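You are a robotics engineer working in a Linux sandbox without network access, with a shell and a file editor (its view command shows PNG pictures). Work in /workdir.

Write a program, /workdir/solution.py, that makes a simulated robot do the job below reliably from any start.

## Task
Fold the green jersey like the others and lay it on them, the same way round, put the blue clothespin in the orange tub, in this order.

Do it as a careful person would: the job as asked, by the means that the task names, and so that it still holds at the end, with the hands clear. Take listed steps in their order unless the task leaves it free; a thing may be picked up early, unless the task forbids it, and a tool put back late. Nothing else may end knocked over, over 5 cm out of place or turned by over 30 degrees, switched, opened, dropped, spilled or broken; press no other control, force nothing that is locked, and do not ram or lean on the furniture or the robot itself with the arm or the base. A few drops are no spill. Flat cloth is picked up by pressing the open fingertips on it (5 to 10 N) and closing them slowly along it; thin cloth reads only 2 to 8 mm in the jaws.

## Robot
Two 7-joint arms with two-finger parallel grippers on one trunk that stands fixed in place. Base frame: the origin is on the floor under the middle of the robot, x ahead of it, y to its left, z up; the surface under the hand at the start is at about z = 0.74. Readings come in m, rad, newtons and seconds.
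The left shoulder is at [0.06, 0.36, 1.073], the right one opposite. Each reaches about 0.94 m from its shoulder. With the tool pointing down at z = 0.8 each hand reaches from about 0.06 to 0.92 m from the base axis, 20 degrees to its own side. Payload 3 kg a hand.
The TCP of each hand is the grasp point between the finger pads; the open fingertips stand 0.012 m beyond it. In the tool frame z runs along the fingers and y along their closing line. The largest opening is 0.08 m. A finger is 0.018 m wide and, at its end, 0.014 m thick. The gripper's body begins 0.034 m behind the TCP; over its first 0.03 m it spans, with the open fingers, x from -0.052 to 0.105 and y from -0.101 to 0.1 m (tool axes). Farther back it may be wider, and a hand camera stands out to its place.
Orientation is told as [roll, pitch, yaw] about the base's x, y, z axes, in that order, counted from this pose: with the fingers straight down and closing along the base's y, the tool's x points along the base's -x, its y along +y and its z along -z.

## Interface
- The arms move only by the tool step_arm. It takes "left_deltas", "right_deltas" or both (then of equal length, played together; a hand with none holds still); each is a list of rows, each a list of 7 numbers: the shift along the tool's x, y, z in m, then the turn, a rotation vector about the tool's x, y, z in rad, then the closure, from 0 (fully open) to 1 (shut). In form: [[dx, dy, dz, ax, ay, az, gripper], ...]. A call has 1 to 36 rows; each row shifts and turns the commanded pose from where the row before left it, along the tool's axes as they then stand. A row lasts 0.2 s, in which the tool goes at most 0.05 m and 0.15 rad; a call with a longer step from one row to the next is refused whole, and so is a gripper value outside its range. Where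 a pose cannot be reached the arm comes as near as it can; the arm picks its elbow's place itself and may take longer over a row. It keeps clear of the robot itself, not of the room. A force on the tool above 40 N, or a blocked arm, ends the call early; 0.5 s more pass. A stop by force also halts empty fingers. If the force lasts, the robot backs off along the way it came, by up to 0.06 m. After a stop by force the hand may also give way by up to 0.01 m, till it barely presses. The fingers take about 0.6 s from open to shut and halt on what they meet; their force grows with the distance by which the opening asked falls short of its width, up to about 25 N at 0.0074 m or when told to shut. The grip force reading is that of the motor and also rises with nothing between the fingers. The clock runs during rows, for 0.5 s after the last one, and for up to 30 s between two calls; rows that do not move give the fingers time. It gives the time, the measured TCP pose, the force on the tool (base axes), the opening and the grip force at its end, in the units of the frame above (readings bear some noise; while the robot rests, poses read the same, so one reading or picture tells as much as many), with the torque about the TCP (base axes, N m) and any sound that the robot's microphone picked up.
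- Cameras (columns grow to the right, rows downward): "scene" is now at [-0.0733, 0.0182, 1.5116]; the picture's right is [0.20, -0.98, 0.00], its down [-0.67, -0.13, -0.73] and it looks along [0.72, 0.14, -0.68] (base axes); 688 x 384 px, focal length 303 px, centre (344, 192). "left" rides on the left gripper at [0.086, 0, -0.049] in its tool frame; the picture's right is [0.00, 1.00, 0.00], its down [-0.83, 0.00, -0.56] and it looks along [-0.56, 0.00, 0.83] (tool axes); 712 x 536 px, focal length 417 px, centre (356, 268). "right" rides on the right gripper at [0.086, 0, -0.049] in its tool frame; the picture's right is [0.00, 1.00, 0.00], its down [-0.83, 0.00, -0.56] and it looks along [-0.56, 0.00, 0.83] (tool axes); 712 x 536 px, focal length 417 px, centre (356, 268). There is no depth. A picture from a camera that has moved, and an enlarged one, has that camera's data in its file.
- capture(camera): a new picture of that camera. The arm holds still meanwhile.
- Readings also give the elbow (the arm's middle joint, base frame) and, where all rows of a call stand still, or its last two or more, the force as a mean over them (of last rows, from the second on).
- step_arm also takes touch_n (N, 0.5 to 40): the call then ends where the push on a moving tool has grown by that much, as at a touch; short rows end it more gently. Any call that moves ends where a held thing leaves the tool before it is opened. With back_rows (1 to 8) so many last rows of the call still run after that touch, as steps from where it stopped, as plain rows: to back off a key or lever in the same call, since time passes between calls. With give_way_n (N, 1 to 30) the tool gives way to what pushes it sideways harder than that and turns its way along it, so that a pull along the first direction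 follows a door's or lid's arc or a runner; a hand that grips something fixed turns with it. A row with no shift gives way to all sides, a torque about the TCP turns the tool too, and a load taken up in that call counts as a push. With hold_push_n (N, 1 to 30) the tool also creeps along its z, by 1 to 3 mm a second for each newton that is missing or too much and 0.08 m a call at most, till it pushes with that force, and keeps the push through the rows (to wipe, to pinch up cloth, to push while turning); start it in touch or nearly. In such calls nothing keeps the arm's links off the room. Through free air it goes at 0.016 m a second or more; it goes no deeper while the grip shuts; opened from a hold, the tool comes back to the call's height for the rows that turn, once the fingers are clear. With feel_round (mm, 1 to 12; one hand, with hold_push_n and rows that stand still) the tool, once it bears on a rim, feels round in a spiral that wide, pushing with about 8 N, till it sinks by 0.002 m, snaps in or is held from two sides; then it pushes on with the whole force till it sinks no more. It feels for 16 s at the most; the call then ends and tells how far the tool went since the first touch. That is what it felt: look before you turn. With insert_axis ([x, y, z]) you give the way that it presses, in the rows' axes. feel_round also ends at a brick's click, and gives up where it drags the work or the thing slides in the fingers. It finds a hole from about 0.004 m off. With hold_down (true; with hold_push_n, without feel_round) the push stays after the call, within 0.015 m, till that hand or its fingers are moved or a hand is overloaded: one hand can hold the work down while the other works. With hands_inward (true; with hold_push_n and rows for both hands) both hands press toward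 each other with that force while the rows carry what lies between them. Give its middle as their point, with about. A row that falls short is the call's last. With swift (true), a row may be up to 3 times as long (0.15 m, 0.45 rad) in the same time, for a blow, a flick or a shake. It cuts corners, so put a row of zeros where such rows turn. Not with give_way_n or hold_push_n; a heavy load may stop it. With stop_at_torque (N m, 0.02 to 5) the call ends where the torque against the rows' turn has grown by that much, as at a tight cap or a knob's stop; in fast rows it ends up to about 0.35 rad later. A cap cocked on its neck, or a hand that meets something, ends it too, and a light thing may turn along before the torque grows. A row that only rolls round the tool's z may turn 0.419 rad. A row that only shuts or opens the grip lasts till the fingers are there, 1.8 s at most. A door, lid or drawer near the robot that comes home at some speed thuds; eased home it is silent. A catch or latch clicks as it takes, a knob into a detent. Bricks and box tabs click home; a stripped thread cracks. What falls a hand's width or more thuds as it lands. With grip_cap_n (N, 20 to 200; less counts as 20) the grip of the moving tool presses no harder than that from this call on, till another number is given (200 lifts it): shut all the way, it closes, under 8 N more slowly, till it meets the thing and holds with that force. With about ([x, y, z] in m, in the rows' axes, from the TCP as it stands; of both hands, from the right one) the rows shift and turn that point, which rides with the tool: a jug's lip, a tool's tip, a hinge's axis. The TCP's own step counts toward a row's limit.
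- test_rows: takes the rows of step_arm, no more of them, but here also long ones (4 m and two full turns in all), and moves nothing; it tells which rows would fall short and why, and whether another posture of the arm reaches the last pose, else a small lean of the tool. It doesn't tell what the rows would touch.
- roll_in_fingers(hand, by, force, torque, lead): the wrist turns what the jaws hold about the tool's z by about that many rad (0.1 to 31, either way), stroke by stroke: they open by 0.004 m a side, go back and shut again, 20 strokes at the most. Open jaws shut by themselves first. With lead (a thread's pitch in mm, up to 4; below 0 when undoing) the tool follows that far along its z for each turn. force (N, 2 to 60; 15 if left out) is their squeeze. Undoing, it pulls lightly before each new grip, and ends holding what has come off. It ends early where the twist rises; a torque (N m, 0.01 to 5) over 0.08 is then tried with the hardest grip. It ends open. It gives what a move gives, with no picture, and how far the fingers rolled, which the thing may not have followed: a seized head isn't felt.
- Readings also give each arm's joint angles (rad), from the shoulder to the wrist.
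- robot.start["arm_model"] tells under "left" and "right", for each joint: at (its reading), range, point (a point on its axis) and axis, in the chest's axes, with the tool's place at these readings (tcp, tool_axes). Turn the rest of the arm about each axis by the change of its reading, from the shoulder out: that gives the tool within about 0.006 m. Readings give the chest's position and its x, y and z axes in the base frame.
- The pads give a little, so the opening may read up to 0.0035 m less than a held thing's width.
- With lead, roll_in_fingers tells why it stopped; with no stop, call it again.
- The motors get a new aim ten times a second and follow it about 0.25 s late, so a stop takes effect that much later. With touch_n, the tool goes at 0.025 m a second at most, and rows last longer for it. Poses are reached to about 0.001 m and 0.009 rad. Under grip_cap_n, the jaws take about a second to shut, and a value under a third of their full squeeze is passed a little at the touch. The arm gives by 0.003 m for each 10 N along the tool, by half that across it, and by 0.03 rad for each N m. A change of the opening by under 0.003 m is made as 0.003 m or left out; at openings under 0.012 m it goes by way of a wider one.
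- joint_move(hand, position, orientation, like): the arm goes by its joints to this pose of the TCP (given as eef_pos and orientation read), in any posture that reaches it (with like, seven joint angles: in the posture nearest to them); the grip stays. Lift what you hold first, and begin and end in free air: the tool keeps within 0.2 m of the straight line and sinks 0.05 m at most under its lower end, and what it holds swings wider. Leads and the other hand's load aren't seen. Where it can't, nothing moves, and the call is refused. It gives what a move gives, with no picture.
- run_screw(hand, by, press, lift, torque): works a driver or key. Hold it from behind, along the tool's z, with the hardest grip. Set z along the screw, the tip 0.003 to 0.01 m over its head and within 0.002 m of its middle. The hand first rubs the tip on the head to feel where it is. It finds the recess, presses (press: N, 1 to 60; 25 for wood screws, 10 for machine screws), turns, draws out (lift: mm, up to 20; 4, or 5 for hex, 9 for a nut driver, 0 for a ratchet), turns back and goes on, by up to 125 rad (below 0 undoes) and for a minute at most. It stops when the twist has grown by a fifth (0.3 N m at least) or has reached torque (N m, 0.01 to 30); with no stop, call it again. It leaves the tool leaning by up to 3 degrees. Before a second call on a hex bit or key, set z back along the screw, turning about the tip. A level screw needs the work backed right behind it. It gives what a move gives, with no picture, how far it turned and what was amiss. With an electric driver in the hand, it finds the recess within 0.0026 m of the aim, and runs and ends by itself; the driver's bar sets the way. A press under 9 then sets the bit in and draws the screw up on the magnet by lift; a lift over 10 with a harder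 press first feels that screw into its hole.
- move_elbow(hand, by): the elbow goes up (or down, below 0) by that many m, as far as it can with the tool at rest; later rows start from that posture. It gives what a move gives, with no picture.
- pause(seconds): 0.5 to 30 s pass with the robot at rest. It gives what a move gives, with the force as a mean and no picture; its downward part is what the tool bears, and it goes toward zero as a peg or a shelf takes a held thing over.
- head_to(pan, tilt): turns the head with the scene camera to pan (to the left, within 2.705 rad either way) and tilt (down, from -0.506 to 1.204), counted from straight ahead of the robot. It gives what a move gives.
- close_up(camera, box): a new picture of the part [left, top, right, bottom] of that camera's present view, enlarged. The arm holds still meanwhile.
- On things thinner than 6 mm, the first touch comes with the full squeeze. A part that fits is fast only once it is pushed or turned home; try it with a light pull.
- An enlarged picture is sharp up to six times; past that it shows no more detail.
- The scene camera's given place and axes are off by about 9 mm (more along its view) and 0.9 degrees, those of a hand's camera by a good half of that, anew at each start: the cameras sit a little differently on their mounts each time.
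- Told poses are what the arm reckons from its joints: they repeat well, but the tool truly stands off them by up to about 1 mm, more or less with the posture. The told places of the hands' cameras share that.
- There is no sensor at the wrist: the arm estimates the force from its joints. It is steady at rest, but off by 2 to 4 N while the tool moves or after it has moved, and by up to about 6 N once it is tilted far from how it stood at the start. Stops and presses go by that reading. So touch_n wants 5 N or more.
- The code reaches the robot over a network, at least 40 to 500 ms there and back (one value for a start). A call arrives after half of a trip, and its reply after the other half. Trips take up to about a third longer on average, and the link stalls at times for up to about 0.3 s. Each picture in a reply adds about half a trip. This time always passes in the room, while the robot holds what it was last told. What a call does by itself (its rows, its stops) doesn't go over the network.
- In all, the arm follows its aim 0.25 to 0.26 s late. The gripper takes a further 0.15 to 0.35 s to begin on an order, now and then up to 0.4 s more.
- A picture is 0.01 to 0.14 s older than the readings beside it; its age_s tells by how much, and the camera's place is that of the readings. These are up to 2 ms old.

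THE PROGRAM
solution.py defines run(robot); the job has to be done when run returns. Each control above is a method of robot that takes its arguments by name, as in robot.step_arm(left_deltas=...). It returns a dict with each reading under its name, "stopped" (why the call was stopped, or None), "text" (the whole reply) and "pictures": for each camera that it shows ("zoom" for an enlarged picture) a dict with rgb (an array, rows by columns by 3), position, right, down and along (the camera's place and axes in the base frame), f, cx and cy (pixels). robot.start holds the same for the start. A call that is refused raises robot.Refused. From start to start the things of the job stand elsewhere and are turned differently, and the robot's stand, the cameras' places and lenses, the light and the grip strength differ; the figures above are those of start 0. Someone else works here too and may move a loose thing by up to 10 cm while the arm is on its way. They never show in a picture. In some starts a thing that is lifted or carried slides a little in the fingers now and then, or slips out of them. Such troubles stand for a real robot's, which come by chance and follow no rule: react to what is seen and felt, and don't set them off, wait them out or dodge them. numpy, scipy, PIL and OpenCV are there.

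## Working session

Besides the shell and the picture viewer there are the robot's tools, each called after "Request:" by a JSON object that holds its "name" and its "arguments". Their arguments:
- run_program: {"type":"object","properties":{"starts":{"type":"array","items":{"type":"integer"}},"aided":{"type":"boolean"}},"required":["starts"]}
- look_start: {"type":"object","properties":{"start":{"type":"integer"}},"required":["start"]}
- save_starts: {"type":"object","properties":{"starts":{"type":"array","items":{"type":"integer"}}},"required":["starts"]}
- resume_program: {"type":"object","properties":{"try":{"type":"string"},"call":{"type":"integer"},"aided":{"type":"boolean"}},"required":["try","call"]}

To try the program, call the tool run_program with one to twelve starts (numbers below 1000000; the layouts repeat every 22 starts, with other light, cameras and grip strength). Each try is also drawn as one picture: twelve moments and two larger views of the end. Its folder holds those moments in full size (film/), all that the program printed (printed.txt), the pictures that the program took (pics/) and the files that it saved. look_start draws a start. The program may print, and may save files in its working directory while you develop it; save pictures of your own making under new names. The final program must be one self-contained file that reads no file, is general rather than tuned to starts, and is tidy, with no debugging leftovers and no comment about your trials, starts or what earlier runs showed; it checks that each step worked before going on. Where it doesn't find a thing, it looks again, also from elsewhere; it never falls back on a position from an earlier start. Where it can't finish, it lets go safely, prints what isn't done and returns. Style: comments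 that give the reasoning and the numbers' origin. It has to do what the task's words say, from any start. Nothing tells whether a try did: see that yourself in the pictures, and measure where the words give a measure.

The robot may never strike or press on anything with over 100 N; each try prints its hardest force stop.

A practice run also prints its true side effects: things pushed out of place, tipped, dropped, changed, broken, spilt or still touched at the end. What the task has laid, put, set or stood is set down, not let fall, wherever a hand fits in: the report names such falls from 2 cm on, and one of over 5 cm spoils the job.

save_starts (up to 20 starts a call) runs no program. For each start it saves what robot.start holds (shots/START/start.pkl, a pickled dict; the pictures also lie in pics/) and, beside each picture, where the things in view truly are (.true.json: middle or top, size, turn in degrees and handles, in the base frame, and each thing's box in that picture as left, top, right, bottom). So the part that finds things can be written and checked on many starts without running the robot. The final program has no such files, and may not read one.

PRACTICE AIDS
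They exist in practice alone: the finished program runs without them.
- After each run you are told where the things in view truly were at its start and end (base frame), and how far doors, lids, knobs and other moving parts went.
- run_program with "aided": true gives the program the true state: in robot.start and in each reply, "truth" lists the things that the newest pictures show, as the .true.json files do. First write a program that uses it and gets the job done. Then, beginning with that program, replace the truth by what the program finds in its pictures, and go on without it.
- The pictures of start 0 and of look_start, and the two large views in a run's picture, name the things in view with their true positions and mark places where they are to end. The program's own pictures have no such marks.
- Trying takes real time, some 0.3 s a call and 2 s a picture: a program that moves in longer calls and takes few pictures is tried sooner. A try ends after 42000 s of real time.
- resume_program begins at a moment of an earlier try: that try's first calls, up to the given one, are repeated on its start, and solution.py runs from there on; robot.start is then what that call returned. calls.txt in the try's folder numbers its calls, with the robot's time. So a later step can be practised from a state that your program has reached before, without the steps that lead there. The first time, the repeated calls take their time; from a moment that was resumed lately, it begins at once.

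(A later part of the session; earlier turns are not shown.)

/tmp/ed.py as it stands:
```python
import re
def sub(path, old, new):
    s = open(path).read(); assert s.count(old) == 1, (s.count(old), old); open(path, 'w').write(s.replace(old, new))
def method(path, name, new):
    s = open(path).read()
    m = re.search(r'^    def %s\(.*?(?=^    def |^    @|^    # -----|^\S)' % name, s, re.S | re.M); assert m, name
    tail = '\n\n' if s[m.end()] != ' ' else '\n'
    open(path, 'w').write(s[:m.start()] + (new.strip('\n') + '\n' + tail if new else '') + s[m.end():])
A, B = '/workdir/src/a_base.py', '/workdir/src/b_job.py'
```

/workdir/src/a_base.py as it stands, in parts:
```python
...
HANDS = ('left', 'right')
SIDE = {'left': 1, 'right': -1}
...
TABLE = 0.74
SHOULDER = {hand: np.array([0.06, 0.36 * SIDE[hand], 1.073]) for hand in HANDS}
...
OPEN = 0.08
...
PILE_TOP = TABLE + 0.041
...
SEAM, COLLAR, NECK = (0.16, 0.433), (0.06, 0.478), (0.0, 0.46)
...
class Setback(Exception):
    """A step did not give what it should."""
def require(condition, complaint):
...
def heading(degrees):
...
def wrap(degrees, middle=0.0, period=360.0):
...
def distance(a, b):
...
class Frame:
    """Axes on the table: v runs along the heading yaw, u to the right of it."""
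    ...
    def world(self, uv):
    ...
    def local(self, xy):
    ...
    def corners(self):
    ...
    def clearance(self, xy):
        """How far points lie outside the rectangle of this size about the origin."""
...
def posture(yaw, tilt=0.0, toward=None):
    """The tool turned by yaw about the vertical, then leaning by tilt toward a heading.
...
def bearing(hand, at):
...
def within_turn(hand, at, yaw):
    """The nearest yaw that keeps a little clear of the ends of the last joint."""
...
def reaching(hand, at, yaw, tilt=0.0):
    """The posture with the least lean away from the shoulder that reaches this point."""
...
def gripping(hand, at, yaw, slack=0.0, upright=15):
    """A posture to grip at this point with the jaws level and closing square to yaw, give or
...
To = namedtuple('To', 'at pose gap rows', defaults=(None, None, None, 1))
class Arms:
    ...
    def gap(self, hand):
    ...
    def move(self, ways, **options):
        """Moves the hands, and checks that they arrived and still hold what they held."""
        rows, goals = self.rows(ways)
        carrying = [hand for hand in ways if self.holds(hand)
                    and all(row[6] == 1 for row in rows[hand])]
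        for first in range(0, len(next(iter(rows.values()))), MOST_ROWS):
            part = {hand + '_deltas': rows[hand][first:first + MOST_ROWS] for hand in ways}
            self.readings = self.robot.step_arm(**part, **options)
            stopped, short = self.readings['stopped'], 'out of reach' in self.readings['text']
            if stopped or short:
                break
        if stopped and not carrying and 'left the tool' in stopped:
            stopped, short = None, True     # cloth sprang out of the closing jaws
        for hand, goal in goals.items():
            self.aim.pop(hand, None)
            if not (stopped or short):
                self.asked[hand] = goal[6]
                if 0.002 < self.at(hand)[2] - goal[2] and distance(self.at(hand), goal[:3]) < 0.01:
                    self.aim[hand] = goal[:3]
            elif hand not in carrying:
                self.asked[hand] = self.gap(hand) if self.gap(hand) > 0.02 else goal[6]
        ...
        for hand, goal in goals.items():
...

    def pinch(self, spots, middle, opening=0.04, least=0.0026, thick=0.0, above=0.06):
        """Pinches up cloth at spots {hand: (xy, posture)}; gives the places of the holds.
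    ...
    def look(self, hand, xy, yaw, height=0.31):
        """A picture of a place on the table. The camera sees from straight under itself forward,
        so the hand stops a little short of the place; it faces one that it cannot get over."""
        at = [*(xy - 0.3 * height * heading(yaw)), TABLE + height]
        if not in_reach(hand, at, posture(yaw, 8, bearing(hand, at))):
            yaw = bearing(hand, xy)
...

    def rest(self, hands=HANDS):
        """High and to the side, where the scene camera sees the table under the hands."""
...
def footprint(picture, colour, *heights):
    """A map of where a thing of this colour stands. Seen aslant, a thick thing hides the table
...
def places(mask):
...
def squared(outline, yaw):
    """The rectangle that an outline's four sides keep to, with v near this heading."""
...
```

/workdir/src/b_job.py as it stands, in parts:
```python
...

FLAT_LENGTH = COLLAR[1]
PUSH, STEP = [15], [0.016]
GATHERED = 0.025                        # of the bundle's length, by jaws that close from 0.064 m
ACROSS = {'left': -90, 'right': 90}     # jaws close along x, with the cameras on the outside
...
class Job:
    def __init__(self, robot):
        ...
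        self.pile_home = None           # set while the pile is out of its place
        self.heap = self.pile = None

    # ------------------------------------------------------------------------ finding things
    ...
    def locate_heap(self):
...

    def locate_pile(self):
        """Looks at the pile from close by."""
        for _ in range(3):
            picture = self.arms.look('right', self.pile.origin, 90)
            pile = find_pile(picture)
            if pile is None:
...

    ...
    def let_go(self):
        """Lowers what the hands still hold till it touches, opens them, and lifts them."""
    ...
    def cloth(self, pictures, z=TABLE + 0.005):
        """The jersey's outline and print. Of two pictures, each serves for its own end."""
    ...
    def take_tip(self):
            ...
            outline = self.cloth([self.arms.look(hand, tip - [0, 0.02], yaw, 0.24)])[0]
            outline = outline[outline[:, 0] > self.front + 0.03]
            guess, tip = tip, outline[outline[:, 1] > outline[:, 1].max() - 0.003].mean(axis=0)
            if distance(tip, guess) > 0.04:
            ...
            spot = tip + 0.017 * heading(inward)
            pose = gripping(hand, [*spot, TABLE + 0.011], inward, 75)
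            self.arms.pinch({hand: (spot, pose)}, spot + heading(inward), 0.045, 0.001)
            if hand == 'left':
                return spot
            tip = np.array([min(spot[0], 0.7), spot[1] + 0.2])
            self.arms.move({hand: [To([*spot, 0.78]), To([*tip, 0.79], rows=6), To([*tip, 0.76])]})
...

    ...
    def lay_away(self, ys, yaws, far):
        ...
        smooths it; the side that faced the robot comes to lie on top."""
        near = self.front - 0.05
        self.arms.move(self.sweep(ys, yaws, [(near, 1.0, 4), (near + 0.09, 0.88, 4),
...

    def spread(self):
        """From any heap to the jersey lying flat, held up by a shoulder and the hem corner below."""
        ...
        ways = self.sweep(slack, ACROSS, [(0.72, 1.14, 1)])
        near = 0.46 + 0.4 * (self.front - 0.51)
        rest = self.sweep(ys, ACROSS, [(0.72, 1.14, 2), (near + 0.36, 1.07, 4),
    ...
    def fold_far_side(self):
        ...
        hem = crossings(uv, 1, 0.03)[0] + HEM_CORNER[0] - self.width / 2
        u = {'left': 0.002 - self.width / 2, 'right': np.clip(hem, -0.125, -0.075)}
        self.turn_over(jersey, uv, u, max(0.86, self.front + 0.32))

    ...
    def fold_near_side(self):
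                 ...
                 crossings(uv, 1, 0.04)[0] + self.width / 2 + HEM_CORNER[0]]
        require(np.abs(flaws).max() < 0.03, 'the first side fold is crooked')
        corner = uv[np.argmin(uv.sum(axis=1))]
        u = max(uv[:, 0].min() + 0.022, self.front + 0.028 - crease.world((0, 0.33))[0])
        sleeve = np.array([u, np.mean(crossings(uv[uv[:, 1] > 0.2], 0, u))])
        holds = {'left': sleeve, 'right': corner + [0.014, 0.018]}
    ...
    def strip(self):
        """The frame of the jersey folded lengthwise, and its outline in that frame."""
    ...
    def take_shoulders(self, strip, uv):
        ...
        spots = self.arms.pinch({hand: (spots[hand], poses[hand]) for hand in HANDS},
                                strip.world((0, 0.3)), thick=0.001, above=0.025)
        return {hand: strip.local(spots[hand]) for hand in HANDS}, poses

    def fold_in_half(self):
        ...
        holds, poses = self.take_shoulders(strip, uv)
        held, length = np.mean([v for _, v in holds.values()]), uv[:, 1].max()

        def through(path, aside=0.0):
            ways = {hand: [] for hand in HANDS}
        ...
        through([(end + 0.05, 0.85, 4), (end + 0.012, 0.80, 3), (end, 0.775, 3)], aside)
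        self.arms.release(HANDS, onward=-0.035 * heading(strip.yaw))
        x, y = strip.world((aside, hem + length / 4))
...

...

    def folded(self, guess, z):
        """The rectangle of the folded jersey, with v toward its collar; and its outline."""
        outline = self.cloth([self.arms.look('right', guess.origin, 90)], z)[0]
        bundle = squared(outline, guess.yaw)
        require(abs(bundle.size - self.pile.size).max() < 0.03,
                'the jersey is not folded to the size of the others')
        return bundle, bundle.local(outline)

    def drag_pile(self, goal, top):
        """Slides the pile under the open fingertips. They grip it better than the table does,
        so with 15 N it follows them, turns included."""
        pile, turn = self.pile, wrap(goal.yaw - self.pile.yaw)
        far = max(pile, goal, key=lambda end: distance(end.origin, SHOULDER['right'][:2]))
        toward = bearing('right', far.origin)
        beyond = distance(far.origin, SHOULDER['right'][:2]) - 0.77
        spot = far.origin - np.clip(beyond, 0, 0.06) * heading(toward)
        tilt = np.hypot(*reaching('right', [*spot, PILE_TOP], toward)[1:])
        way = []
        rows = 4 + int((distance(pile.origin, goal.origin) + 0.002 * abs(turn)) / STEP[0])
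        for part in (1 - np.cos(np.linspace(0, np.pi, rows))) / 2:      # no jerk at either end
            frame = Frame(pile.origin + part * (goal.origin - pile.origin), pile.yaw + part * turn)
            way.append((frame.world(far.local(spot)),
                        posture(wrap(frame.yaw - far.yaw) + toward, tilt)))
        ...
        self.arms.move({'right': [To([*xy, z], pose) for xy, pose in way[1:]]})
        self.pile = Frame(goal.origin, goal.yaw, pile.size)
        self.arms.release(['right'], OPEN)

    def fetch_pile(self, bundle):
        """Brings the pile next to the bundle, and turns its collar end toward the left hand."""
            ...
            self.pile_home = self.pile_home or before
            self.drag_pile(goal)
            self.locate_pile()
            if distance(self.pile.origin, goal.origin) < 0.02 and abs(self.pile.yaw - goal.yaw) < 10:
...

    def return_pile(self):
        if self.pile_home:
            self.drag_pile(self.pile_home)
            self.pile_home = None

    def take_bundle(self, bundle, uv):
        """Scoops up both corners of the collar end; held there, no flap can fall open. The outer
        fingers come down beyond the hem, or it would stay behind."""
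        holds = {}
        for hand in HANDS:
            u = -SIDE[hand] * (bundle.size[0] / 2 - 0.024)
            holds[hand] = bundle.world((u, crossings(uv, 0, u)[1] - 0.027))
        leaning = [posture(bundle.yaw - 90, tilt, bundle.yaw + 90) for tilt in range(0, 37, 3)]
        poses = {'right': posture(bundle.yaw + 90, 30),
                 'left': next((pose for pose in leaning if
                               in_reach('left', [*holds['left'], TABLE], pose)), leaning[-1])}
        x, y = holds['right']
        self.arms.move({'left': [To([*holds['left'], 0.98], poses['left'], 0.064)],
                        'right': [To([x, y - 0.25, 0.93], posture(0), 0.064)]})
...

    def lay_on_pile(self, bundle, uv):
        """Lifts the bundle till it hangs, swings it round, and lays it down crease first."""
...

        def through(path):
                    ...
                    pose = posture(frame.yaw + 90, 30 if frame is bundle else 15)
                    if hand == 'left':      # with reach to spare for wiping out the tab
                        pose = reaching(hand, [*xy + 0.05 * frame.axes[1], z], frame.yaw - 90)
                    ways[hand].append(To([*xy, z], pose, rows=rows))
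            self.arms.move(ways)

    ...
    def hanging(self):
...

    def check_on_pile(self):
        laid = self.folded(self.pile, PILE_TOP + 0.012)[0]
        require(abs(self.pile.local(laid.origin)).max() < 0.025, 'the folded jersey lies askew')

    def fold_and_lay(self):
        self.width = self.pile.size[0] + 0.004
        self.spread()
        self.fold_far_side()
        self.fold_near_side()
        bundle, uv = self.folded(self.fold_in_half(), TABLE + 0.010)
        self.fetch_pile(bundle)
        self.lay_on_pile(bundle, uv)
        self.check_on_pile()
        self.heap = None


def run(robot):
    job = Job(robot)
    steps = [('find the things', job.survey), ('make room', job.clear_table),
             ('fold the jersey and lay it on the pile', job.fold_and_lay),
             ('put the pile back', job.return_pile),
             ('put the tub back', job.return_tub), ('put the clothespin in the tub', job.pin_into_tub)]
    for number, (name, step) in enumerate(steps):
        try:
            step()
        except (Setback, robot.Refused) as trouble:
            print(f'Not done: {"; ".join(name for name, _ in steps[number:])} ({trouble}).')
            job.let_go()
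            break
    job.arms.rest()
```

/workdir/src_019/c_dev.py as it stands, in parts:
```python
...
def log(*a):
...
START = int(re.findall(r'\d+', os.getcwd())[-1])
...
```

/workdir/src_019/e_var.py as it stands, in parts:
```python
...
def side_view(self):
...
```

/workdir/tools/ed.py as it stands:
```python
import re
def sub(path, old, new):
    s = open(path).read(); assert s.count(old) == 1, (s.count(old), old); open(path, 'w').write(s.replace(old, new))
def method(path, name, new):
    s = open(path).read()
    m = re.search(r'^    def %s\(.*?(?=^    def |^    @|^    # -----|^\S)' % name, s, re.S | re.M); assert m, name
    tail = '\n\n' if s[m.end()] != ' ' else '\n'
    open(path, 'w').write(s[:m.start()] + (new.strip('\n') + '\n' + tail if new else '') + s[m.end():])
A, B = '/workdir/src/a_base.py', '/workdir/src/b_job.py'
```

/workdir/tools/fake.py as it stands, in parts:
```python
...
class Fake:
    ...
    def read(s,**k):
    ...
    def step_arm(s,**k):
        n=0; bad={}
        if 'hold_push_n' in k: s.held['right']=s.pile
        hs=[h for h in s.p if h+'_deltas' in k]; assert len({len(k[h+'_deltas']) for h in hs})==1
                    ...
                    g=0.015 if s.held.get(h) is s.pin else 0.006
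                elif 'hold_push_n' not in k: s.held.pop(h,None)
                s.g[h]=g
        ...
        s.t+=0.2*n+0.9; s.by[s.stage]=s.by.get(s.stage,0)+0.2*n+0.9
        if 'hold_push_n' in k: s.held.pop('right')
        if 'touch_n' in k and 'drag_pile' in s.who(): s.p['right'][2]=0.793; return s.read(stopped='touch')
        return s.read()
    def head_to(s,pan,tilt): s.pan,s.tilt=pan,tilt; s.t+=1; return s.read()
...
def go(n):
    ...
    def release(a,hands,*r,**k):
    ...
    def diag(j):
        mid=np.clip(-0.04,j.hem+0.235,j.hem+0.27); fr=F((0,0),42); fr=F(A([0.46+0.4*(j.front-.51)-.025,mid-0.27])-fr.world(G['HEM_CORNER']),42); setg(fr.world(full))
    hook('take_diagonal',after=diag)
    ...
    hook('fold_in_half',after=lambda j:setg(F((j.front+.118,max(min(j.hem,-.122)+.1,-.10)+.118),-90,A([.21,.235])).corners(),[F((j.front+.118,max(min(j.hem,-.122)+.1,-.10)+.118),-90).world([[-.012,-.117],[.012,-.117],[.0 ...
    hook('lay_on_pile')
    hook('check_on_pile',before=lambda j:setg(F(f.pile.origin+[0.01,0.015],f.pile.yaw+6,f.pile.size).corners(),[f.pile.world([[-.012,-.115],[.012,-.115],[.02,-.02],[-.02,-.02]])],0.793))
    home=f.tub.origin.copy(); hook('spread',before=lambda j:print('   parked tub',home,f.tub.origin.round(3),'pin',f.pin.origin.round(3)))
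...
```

```bash
cd /workdir; cat > /tmp/e2.py <<'EOF'
exec(open('/workdir/tools/ed.py').read())
sub(B, "PUSH, STEP = [15], [0.016]\n", "")
sub(B, "/ STEP[0])", "/ 0.016)")
sub(B, "PUSH[0]", "15")
sub(A, """        if stopped and not carrying and 'left the tool' in stopped:
            stopped, short = None, True     # cloth sprang out of the closing jaws
""", """        if stopped and not carrying and 'left the tool' in stopped:
            stopped, short = None, True     # cloth sprang out of the closing jaws
""")
# ---- views of pile and bundle from the same side
sub(B, """        \"\"\"Looks at the pile from close by.\"\"\"
        for _ in range(3):
            picture = self.arms.look('right', self.pile.origin, 90)
""", """        for _ in range(3):
            picture = self.side_view(self.pile)
""")
sub(B, """    def locate_pile(self):""", """    def side_view(self, folded):
        \"\"\"A folded jersey from close by. It is always seen from its own right side, so the
        camera's error is the same for all of them and drops out when one is laid on another.\"\"\"
        return self.arms.look('right', folded.origin, folded.yaw + 90)

    def locate_pile(self):""")
# ---- take_tip: only tips in reach
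sub(B, """            outline = outline[outline[:, 0] > self.front + 0.03]
""", """            near = np.min([distance(outline, SHOULDER[either][:2]) for either in HANDS], axis=0)
            outline = outline[(outline[:, 0] > self.front + 0.03) & (near < 0.84)]
            require(len(outline), 'the jersey is out of reach')
""")
sub(B, """            pose = gripping(hand, [*spot, TABLE + 0.011], inward, 75)
""", """            pose = gripping(hand, [*spot, TABLE + 0.011], inward, 75)
            if pose is None:
                continue
""")
sub(B, "near = 0.46 + 0.4 * (self.front - 0.51)", "near = self.front - 0.05")
sub(B, "u = {'left': 0.002 - self.width / 2,", "u = {'left': 0.008 - self.width / 2,")
sub(B, """        require(np.abs(flaws).max() < 0.03, 'the first side fold is crooked')
""", """        require(np.abs(flaws).max() < 0.03, 'the first side fold is crooked')
        # The second crease mirrors the first about the collar, as far as the width allows.
        self.width -= np.clip(2 * flaws[0], -0.012, 0.006)
""")
sub(B, "strip.world((0, 0.3)), thick=0.001, above=0.025)", "strip.world((0, 0.3)), least=0.0018, thick=0.001, above=0.025)")
sub(B, """                    if hand == 'left':
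                        pose = reaching(hand, at, poses[hand][0])
                    elif""", """                    if hand == 'left':      # with reach to spare for wiping out the tab
                        pose = reaching(hand, at - np.r_[onward * (v < 0.4), 0] * -1, poses[hand][0])
                    elif""")
sub(B, "pose = reaching(hand, at - np.r_[onward * (v < 0.4), 0] * -1, poses[hand][0])", "pose = reaching(hand, at + np.r_[wipe, 0], poses[hand][0])")
sub(B, """        held, length = np.mean([v for _, v in holds.values()]), uv[:, 1].max()
""", """        held, length = np.mean([v for _, v in holds.values()]), uv[:, 1].max()
        wipe = -0.055 * heading(strip.yaw)
""")
sub(B, "onward=-0.035 * heading(strip.yaw))", "onward=wipe)")

method(B, 'folded', '''
    def folded(self, guess, z):
        """The rectangle of the folded jersey, with v toward its collar; and its outline."""
        outline = self.cloth([self.side_view(guess)], z)[0]
        return squared(outline, guess.yaw), outline

    def check_fold(self, bundle, outline):
        """The task's measures. The others look 0.015 m smaller than they are, for their round
        edges; the picture's own error is about 0.003 m."""
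        self.insist(abs(bundle.size - self.pile.size - 0.012).max() < 0.025,
                    'the jersey is not folded to the size of the others')
        self.insist(bundle.clearance(outline).max() < 0.018, 'a part of the jersey sticks out')
        self.insist(max(distance(outline, corner).min() for corner in bundle.corners()) < 0.035,
                    'the folded jersey is not square')

    def insist(self, condition, complaint):
        """A flaw is a reason to begin again. In the last attempt it is only reported."""
        if self.attempt == ATTEMPTS and not condition:
            print(f'Not done neatly: {complaint}.')
        else:
            require(condition, complaint)
''')
sub(B, "            self.drag_pile(goal)\n", "            self.drag_pile(goal, PILE_TOP)\n")
method(B, 'return_pile', '''
    def return_pile(self):
        """Slides the pile back. Where the green jersey hides it, that shows how far it came."""
        for _ in range(3 if self.pile_home else 0):
            self.drag_pile(self.pile_home, PILE_TOP + (0.021 if self.laid else 0))
            if self.laid:
                expected = Frame(self.pile.world(self.laid.origin), self.pile.yaw + self.laid.yaw)
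                seen = self.folded(expected, PILE_TOP + 0.012)[0]
                self.pile = Frame(self.pile.origin + seen.origin - expected.origin,
                                  self.pile.yaw + seen.yaw - expected.yaw, self.pile.size)
            else:
                self.locate_pile()
            if (distance(self.pile.origin, self.pile_home.origin) < 0.02
                    and abs(wrap(self.pile.yaw - self.pile_home.yaw)) < 10):
                self.pile_home = None
                break
        require(not self.pile_home, 'the pile did not go back to its place')
''')
method(B, 'lay_on_pile', '''
    def lay_on_pile(self, bundle, outline):
        """Lifts the bundle till it hangs, swings it round, and lays it down crease first."""
        holds, pile = self.take_bundle(bundle, bundle.local(outline)), self.pile
        gaps = {hand: self.arms.gap(hand) for hand in HANDS}
        held, turn = np.mean([v for _, v in holds.values()]), wrap(pile.yaw - bundle.yaw)
        hang = bundle.size[1] / 2 + held - GATHERED

        def through(path):
            """Each step: the middle between the holds, the share of the turn, height and rows.
            The hands lean so that their wrists and forearms stay apart."""
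            ways = {hand: [] for hand in HANDS}
            for xy, part, z, rows in path:
                frame = Frame(xy, bundle.yaw + part * turn)
                for hand in HANDS:
                    at = np.r_[frame.world(holds[hand] - [0, held]), z]
                    pose = posture(frame.yaw + 90, 30)
                    if hand == 'left':      # with reach to spare for wiping out the tab
                        pose = reaching(hand, at + [*0.05 * frame.axes[1], 0], frame.yaw - 90,
                                        24 * part)
                    ways[hand].append(To(at, pose, rows=rows))
            self.arms.move(ways)

        top = PILE_TOP + hang + 0.035
        start, end = bundle.world((0, held - 0.03)), pile.world((0, -bundle.size[1] / 2))
        through([(bundle.world((0, held - 0.005)), 0, 0.80, 3),
                 (bundle.world((0, held - 0.018)), 0, 0.91, 4), (start, 0.25, top, 5)])
        require(all(self.arms.gap(hand) > 0.65 * gaps[hand] for hand in HANDS),
                'a part of the bundle slid out of the jaws')
        through([(start + part * (end - start), 0.25 + 0.75 * part, top, 4)
                 for part in (0.25, 0.5, 0.75, 1)])
        self.hanging()
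        through([(pile.world((0, held - GATHERED - back)), 1, PILE_TOP + height, rows)
                 for back, height, rows in
                 [(hang, hang + 0.015, 3), (hang - 0.025, hang - 0.015, 3), (0.09, 0.115, 4),
                  (0.04, 0.075, 3), (0.012, 0.045, 3), (0.0, 0.03, 2)]])
        self.arms.release(HANDS, 0.04, 0.05 * pile.axes[1])
        self.arms.rest(['left'])
        self.hanging()
        self.arms.wipe('right', pile.world((0, 0.005)), pile.world((0, pile.size[1] / 2 + 0.012)),
                       PILE_TOP + 0.039, posture(pile.yaw), OPEN)
''')
method(B, 'check_on_pile', '''
    def check_on_pile(self):
        laid, outline = self.folded(self.pile, PILE_TOP + 0.012)
        self.check_fold(laid, outline)
        edges = self.pile.local(laid.world(np.array([[-1, 0], [1, 0], [0, -1], [0, 1]]) * laid.size / 2))
        off = abs(edges).max(axis=1) - np.repeat(self.pile.size + 0.012, 2) / 2
        self.insist(abs(off).max() < 0.025 and abs(wrap(laid.yaw - self.pile.yaw)) < 12,
                    'the folded jersey lies askew')
        self.laid = Frame(self.pile.local(laid.origin), wrap(laid.yaw - self.pile.yaw))

    def take_off_pile(self):
        """Pinches up with the right hand whatever green lies on the pile."""
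        green = places(footprint(self.side_view(self.pile), 'green', PILE_TOP + 0.005))
        green = green[np.all(abs(self.pile.local(green)) < self.pile.size / 2 - 0.025, axis=1)]
        if len(green) > 100:
            spot = green[np.argmin(distance(green, green.mean(axis=0)))]
            pose = reaching('right', [*spot, PILE_TOP], bearing('right', spot))
            self.arms.pinch({'right': (spot, pose)}, self.pile.origin + 0.001, least=0.001,
                            thick=PILE_TOP - TABLE, above=0.08)

    def lay_aside(self):
        """After a setback, hangs the jersey from one hand and lays it out along the table, clear
        of the front edge and the pile. A corner of it then shows at the left."""
        free = [hand for hand in HANDS if not self.arms.holds(hand)] or ['left']
        self.arms.release(free, 0.045)
        self.arms.rest(free)
        if len(free) == 2 and self.pile_home:
            self.take_off_pile()
        for hand in filter(self.arms.holds, HANDS):
            ends = [max(self.hem, self.pile.corners()[:, 1].max()) + 0.07, self.hem + 0.42]
            first, last = ends[::SIDE[hand]]
            way = [To([*self.arms.at(hand)[:2], max(self.arms.at(hand)[2], 0.95)], rows=4)]
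            for y, z, rows in ((first, 1.33, 8), ((first + last) / 2, 0.95, 10), (last, 0.78, 8)):
                at = [self.front + 0.17, y, z]
                way.append(To(at, reaching(hand, at, ACROSS[hand]), rows=rows))
            self.arms.move({hand: way})
            self.arms.release([hand])
''')
method(B, 'fold_and_lay', '''
    def fold_and_lay(self):
        for self.attempt in range(1, ATTEMPTS + 1):
            try:
                if self.attempt > 1:
                    self.return_pile()
                    self.locate_heap()
                self.width = self.pile.size[0] + 0.004
                self.spread()
                self.fold_far_side()
                self.fold_near_side()
                bundle, outline = self.folded(self.fold_in_half(), TABLE + 0.010)
                self.check_fold(bundle, outline)
                self.fetch_pile(bundle)
                self.lay_on_pile(bundle, outline)
                self.check_on_pile()
                self.heap = None
                return
            except self.troubles as trouble:
                print(f'Attempt {self.attempt} at the fold: {trouble}.')
                try:
                    self.lay_aside()
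                except self.troubles:
                    self.let_go()
        raise Setback('the jersey did not come out neat')
''')
sub(B, "FLAT_LENGTH = COLLAR[1]\n", "ATTEMPTS = 5\nFLAT_LENGTH = COLLAR[1]\n")
sub(B, """        self.heap = self.pile = None
""", """        self.laid = None                # the green jersey in the pile's axes, once it lies there
        self.heap = self.pile = None
        # numpy raises ValueError where a picture shows nothing of what is to be measured.
        self.troubles = Setback, robot.Refused, ValueError
""")
s = open(B).read(); i = s.index('def run(robot):')
open(B, 'w').write(s[:i] + '''def run(robot):
    job = Job(robot)

    def done(name, step):
        try:
            step()
            return True
        except job.troubles as trouble:
            print(f'Not done: {name} ({trouble}).')
            job.let_go()
            return False

    folded = (done('find the things', job.survey) and done('make room', job.clear_table)
              and done('fold the jersey and lay it on the pile', job.fold_and_lay))
    done('put the pile back', job.return_pile)
    done('put the tub back', job.return_tub)
    if folded:
        done('put the clothespin in the tub', job.pin_into_tub)
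    else:
        print('Not done: the jersey, and the clothespin, which comes after it.')
    done('clear the hands', job.arms.rest)
''')
EOF
python3 /tmp/e2.py; grep -n "self.front" src/b_job.py | head -3; sed -i "s/if 'hold_push_n' in k: s.held\['right'\]=s.pile/drag=s.who().endswith('drag_pile') and s.p['right'][2]<0.83 and len(k.get('right_deltas',[]))>3 and abs((s.R['right']@A(k['right_deltas'][0][:3]))[2])<1e-4\n        if drag: s.held['right']=s.pile/; s/elif 'hold_push_n' not in k:/elif not drag:/; s/if 'hold_push_n' in k: s.held.pop('right')/if drag: s.held.pop('right')/; s/if 'touch_n' in k and 'drag_pile' in s.who(): s.p\['right'\]\[2\]=0.793; return s.read(stopped='touch')/if s.who().endswith('press'): return s.read(right_force=[0,0,max(0,(0.793-s.p['right'][2])*2300)])/" tools/fake.py; sed -i "s/hook('lay_on_pile')/hook('lay_on_pile'); hook('drag_pile',after=lambda j:j.laid and setg(F(f.pile.origin+[0.005,0.005],f.pile.yaw+3,f.pile.size).corners(),[],0.793))/; s/F(f.pile.origin+\[0.01,0.015\],f.pile.yaw+6/F(f.pile.origin+[0.005,0.005],f.pile.yaw+3/; s/0.46+0.4\*(j.front-.51)-.025/j.front-.075/" tools/fake.py; time python3 tools/fake.py | grep -v parked | cut -c1-230
```

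```text
104:        self.front = self.search(lambda picture: table_edge(picture, (x - 0.08, y + 0.15), 0, -1),
199:        way = cKDTree(polyline([(self.front + 0.2, self.hem), self.pile.origin]))
208:        spots = np.mgrid[self.front + reach[0] + 0.025:0.86:0.02,
== 0 t 301 hem -0.098 front 0.509 ends [-0.59  0.69] pile [ 0.787 -0.263] 21 tub off 0.005 pin [-0.011 -0.002]
     lay_on_pile/through {'near': np.float64(0.159)}
== 1 t 301 hem -0.121 front 0.509 ends [-0.59  0.69] pile [ 0.695 -0.253] -2 tub off 0.005 pin [-0.011 -0.002]
     lay_on_pile/through {'near': np.float64(0.157)}
     lay_on_pile/through {'near': np.float64(0.159)}
== 2 t 287 hem -0.240 front 0.509 ends [-0.79  0.49] pile [ 0.771 -0.416] -21 tub off 0.000 pin [-0.011 -0.002]
     lay_on_pile/through {'near': np.float64(0.157)}
     lay_on_pile/through {'near': np.float64(0.159)}
== 3 t 315 hem -0.240 front 0.508 ends [-0.79  0.49] pile [ 0.754 -0.471] 17 tub off 0.005 pin [-0.011 -0.002]
     lay_on_pile/through {'near': np.float64(0.159)}
== 4 t 301 hem -0.226 front 0.509 ends [-0.69  0.59] pile [ 0.76  -0.367] 6 tub off 0.000 pin [-0.011 -0.002]
     lay_on_pile/through {'near': np.float64(0.157)}
     lay_on_pile/through {'near': np.float64(0.159)}
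== 5 t 294 hem -0.240 front 0.509 ends [-0.79  0.48] pile [ 0.717 -0.481] 30 tub off 0.000 pin [-0.011 -0.002]
     lay_on_pile/through {'near': np.float64(0.157)}
     lay_on_pile/through {'near': np.float64(0.159)}
== 6 t 297 hem -0.275 front 0.509 ends [-0.89  0.39] pile [ 0.724 -0.518] -10 tub off 0.000 pin [-0.011 -0.002]
     lay_on_pile/through {'near': np.float64(0.157)}
     lay_on_pile/through {'near': np.float64(0.159)}
== 7 t 297 hem -0.240 front 0.509 ends [-0.79  0.49] pile [ 0.692 -0.509] 13 tub off 0.000 pin [-0.011  0.002]
     lay_on_pile/through {'near': np.float64(0.157)}
     lay_on_pile/through {'near': np.float64(0.159)}
== 8 t 293 hem -0.276 front 0.509 ends [-0.89  0.38] pile [ 0.75 -0.65] 19 tub off 0.000 pin [-0.011 -0.002]
     lay_on_pile/through {'near': np.float64(0.157)}
     lay_on_pile/through {'near': np.float64(0.159)}
== 9 t 299 hem -0.240 front 0.510 ends [-0.79  0.49] pile [ 0.766 -0.419] 16 tub off 0.000 pin [-0.011  0.002]
     lay_on_pile/through {'near': np.float64(0.157)}
     lay_on_pile/through {'near': np.float64(0.159)}
== 10 t 306 hem -0.274 front 0.509 ends [-0.89  0.39] pile [ 0.785 -0.642] 28 tub off 0.005 pin [-0.011 -0.002]
     lay_on_pile/through {'near': np.float64(0.157)}
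     lay_on_pile/through {'near': np.float64(0.159)}
== 11 t 293 hem -0.203 front 0.509 ends [-0.68  0.59] pile [ 0.837 -0.358] -16 tub off 0.001 pin [-0.011 -0.002]
     lay_on_pile/through {'near': np.float64(0.157)}
     lay_on_pile/through {'near': np.float64(0.159)}
== 12 t 295 hem -0.276 front 0.509 ends [-0.89  0.38] pile [ 0.797 -0.629] -2 tub off 0.000 pin [-0.011 -0.002]
     lay_on_pile/through {'near': np.float64(0.157)}
     lay_on_pile/through {'near': np.float64(0.159)}
== 13 t 350 hem -0.340 front 0.509 ends [-1.09  0.18] pile [ 0.839 -0.74 ] -30 tub off 0.005 pin [-0.011  0.002]
     lay_on_pile/through {'near': np.float64(0.157)}
     lay_on_pile/through {'near': np.float64(0.159)}
== 14 t 295 hem -0.240 front 0.558 ends [-0.84  0.43] pile [ 0.786 -0.603] -8 tub off 0.000 pin [-0.011  0.002]
     lay_on_pile/through {'near': np.float64(0.159)}
== 15 t 295 hem -0.275 front 0.510 ends [-0.89  0.38] pile [ 0.748 -0.639] 24 tub off 0.000 pin [-0.011 -0.002]
     lay_on_pile/through {'near': np.float64(0.157)}
     lay_on_pile/through {'near': np.float64(0.159)}
== 16 t 300 hem -0.240 front 0.510 ends [-0.79  0.49] pile [ 0.736 -0.538] -0 tub off 0.000 pin [-0.011  0.002]
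     lay_on_pile/through {'near': np.float64(0.159)}
== 17 t 290 hem -0.168 front 0.509 ends [-0.69  0.58] pile [ 0.727 -0.336] -30 tub off 0.000 pin [-0.011  0.002]
     lay_on_pile/through {'near': np.float64(0.157)}
     lay_on_pile/through {'near': np.float64(0.159)}
== 18 t 295 hem -0.276 front 0.509 ends [-0.89  0.38] pile [ 0.688 -0.548] 18 tub off 0.000 pin [-0.011 -0.002]
     lay_on_pile/through {'near': np.float64(0.159)}
== 19 t 296 hem -0.229 front 0.509 ends [-0.69  0.59] pile [ 0.759 -0.394] 21 tub off 0.000 pin [-0.011  0.002]
     lay_on_pile/through {'near': np.float64(0.157)}
     lay_on_pile/through {'near': np.float64(0.159)}
== 20 t 319 hem -0.327 front 0.558 ends [-0.94  0.33] pile [ 0.79  -0.692] -14 tub off 0.000 pin [-0.011 -0.002]
     lay_on_pile/through {'near': np.float64(0.157)}
     lay_on_pile/through {'near': np.float64(0.159)}
== 21 t 304 hem -0.240 front 0.510 ends [-0.79  0.49] pile [ 0.765 -0.49 ] 3 tub off 0.005 pin [-0.011 -0.002]
     lay_on_pile/through {'near': np.float64(0.157)}
     lay_on_pile/through {'near': np.float64(0.159)}
real	1m4.620s
user	2m5.233s
sys	0m1.410s
```

```bash
cd /workdir; cat > /tmp/e3.py <<'EOF'
exec(open('/workdir/tools/ed.py').read())
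sub(A, """        at = [*(xy - 0.3 * height * heading(yaw)), TABLE + height]
""", """        yaw = within_turn(hand, xy, yaw)
        at = [*(xy - 0.3 * height * heading(yaw)), TABLE + height]
""")
sub(B, """        pile, turn = self.pile, wrap(goal.yaw - self.pile.yaw)
""", """        pile, turn = self.pile, np.clip(wrap(goal.yaw - self.pile.yaw), -70, 70)
        goal = Frame(goal.origin, pile.yaw + turn, pile.size)
""")
sub(B, "        self.pile = Frame(goal.origin, goal.yaw, pile.size)\n", "        self.pile = goal\n")
EOF
python3 /tmp/e3.py; cat > src/g_dev.py <<'EOF'

# ---- extra logs and pictures
ATTEMPTS = 2
_require = require
def require(ok, msg):
    if 'crooked' in msg:
        import sys
        log('FLAWS', msg, np.array(sys._getframe(1).f_locals['flaws']))
    _require(ok, msg)
def snap(self, xy=None):
    xy = (self.arms.at('right')[:2] + self.arms.at('left')[:2]) / 2 if xy is None else xy
    self.robot.head_to(pan=float(np.arctan2(xy[1], xy[0] + 0.07)), tilt=0.68)
    self.arms.picture('scene', [214, 102, 474, 272])
def truth(self, tag):
    T = getattr(self.robot, 'truth', {}); J = T.get('green soccer jersey', {})
    log('PILE', tag, self.pile, [(k[7:11], t['centre'], t['yaw'] + 90) for k, t in T.items() if 'folded' in k], 'green', J.get('centre'), J.get('size'), J.get('top_z'))
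def _hanging(self): snap(self, self.pile.origin)
Job.hanging = _hanging
_folded = Job.folded
def _fold(self, guess, z):
    r = _folded(self, guess, z); laid, o = r
    more = 'out', laid.clearance(o).max(), 'corner', max(distance(o, c).min() for c in laid.corners())
    if z > 0.77: log('LAID', self.pile.local(laid.origin), wrap(laid.yaw - self.pile.yaw), laid.size, self.pile.size, *more); truth(self, 'laid'); snap(self, self.pile.origin)
    else: log('BUNDLE', laid, self.pile.size, *more)
    return r
Job.folded = _fold
_check = Job.check_on_pile
def _more(self):
    self.folded(self.pile, PILE_TOP + 0.012); pile = self.pile; end = pile.size[1] / 2 + 0.012
    for u, v, z, gap in [[(0, 0.02, 0.035, 0.03)], [(0, 0.03, 0.034, OPEN)], [(-0.06, 0.02, 0.036, 0.04), (0.06, 0.02, 0.036, 0.04)]][START % 3]:
        self.arms.wipe('right', pile.world((u, v)), pile.world((u, end)), PILE_TOP + z, posture(pile.yaw), gap)
    _check(self)
Job.check_on_pile = _more
EOF
./make.sh c_dev.py g_dev.py; X="" python3 tools/fake.py 0 13 | cut -c1-150
```

```text
1507 /workdir/solution.py
   parked tub [0.6   0.336] [0.594 0.552] pin [0.807 0.519]
== 0 t 301 hem -0.098 front 0.509 ends [-0.59  0.69] pile [ 0.787 -0.263] 21 tub off 0.005 pin [-0.011 -0.002]
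     lay_on_pile/through {'near': np.float64(0.159)}
   parked tub [ 0.66  -0.169] [ 0.593 -0.924] pin [ 0.546 -0.711]
== 13 t 350 hem -0.340 front 0.509 ends [-1.09  0.18] pile [ 0.839 -0.74 ] -30 tub off 0.005 pin [-0.011  0.002]
     lay_on_pile/through {'near': np.float64(0.157)}
     lay_on_pile/through {'near': np.float64(0.159)}
```

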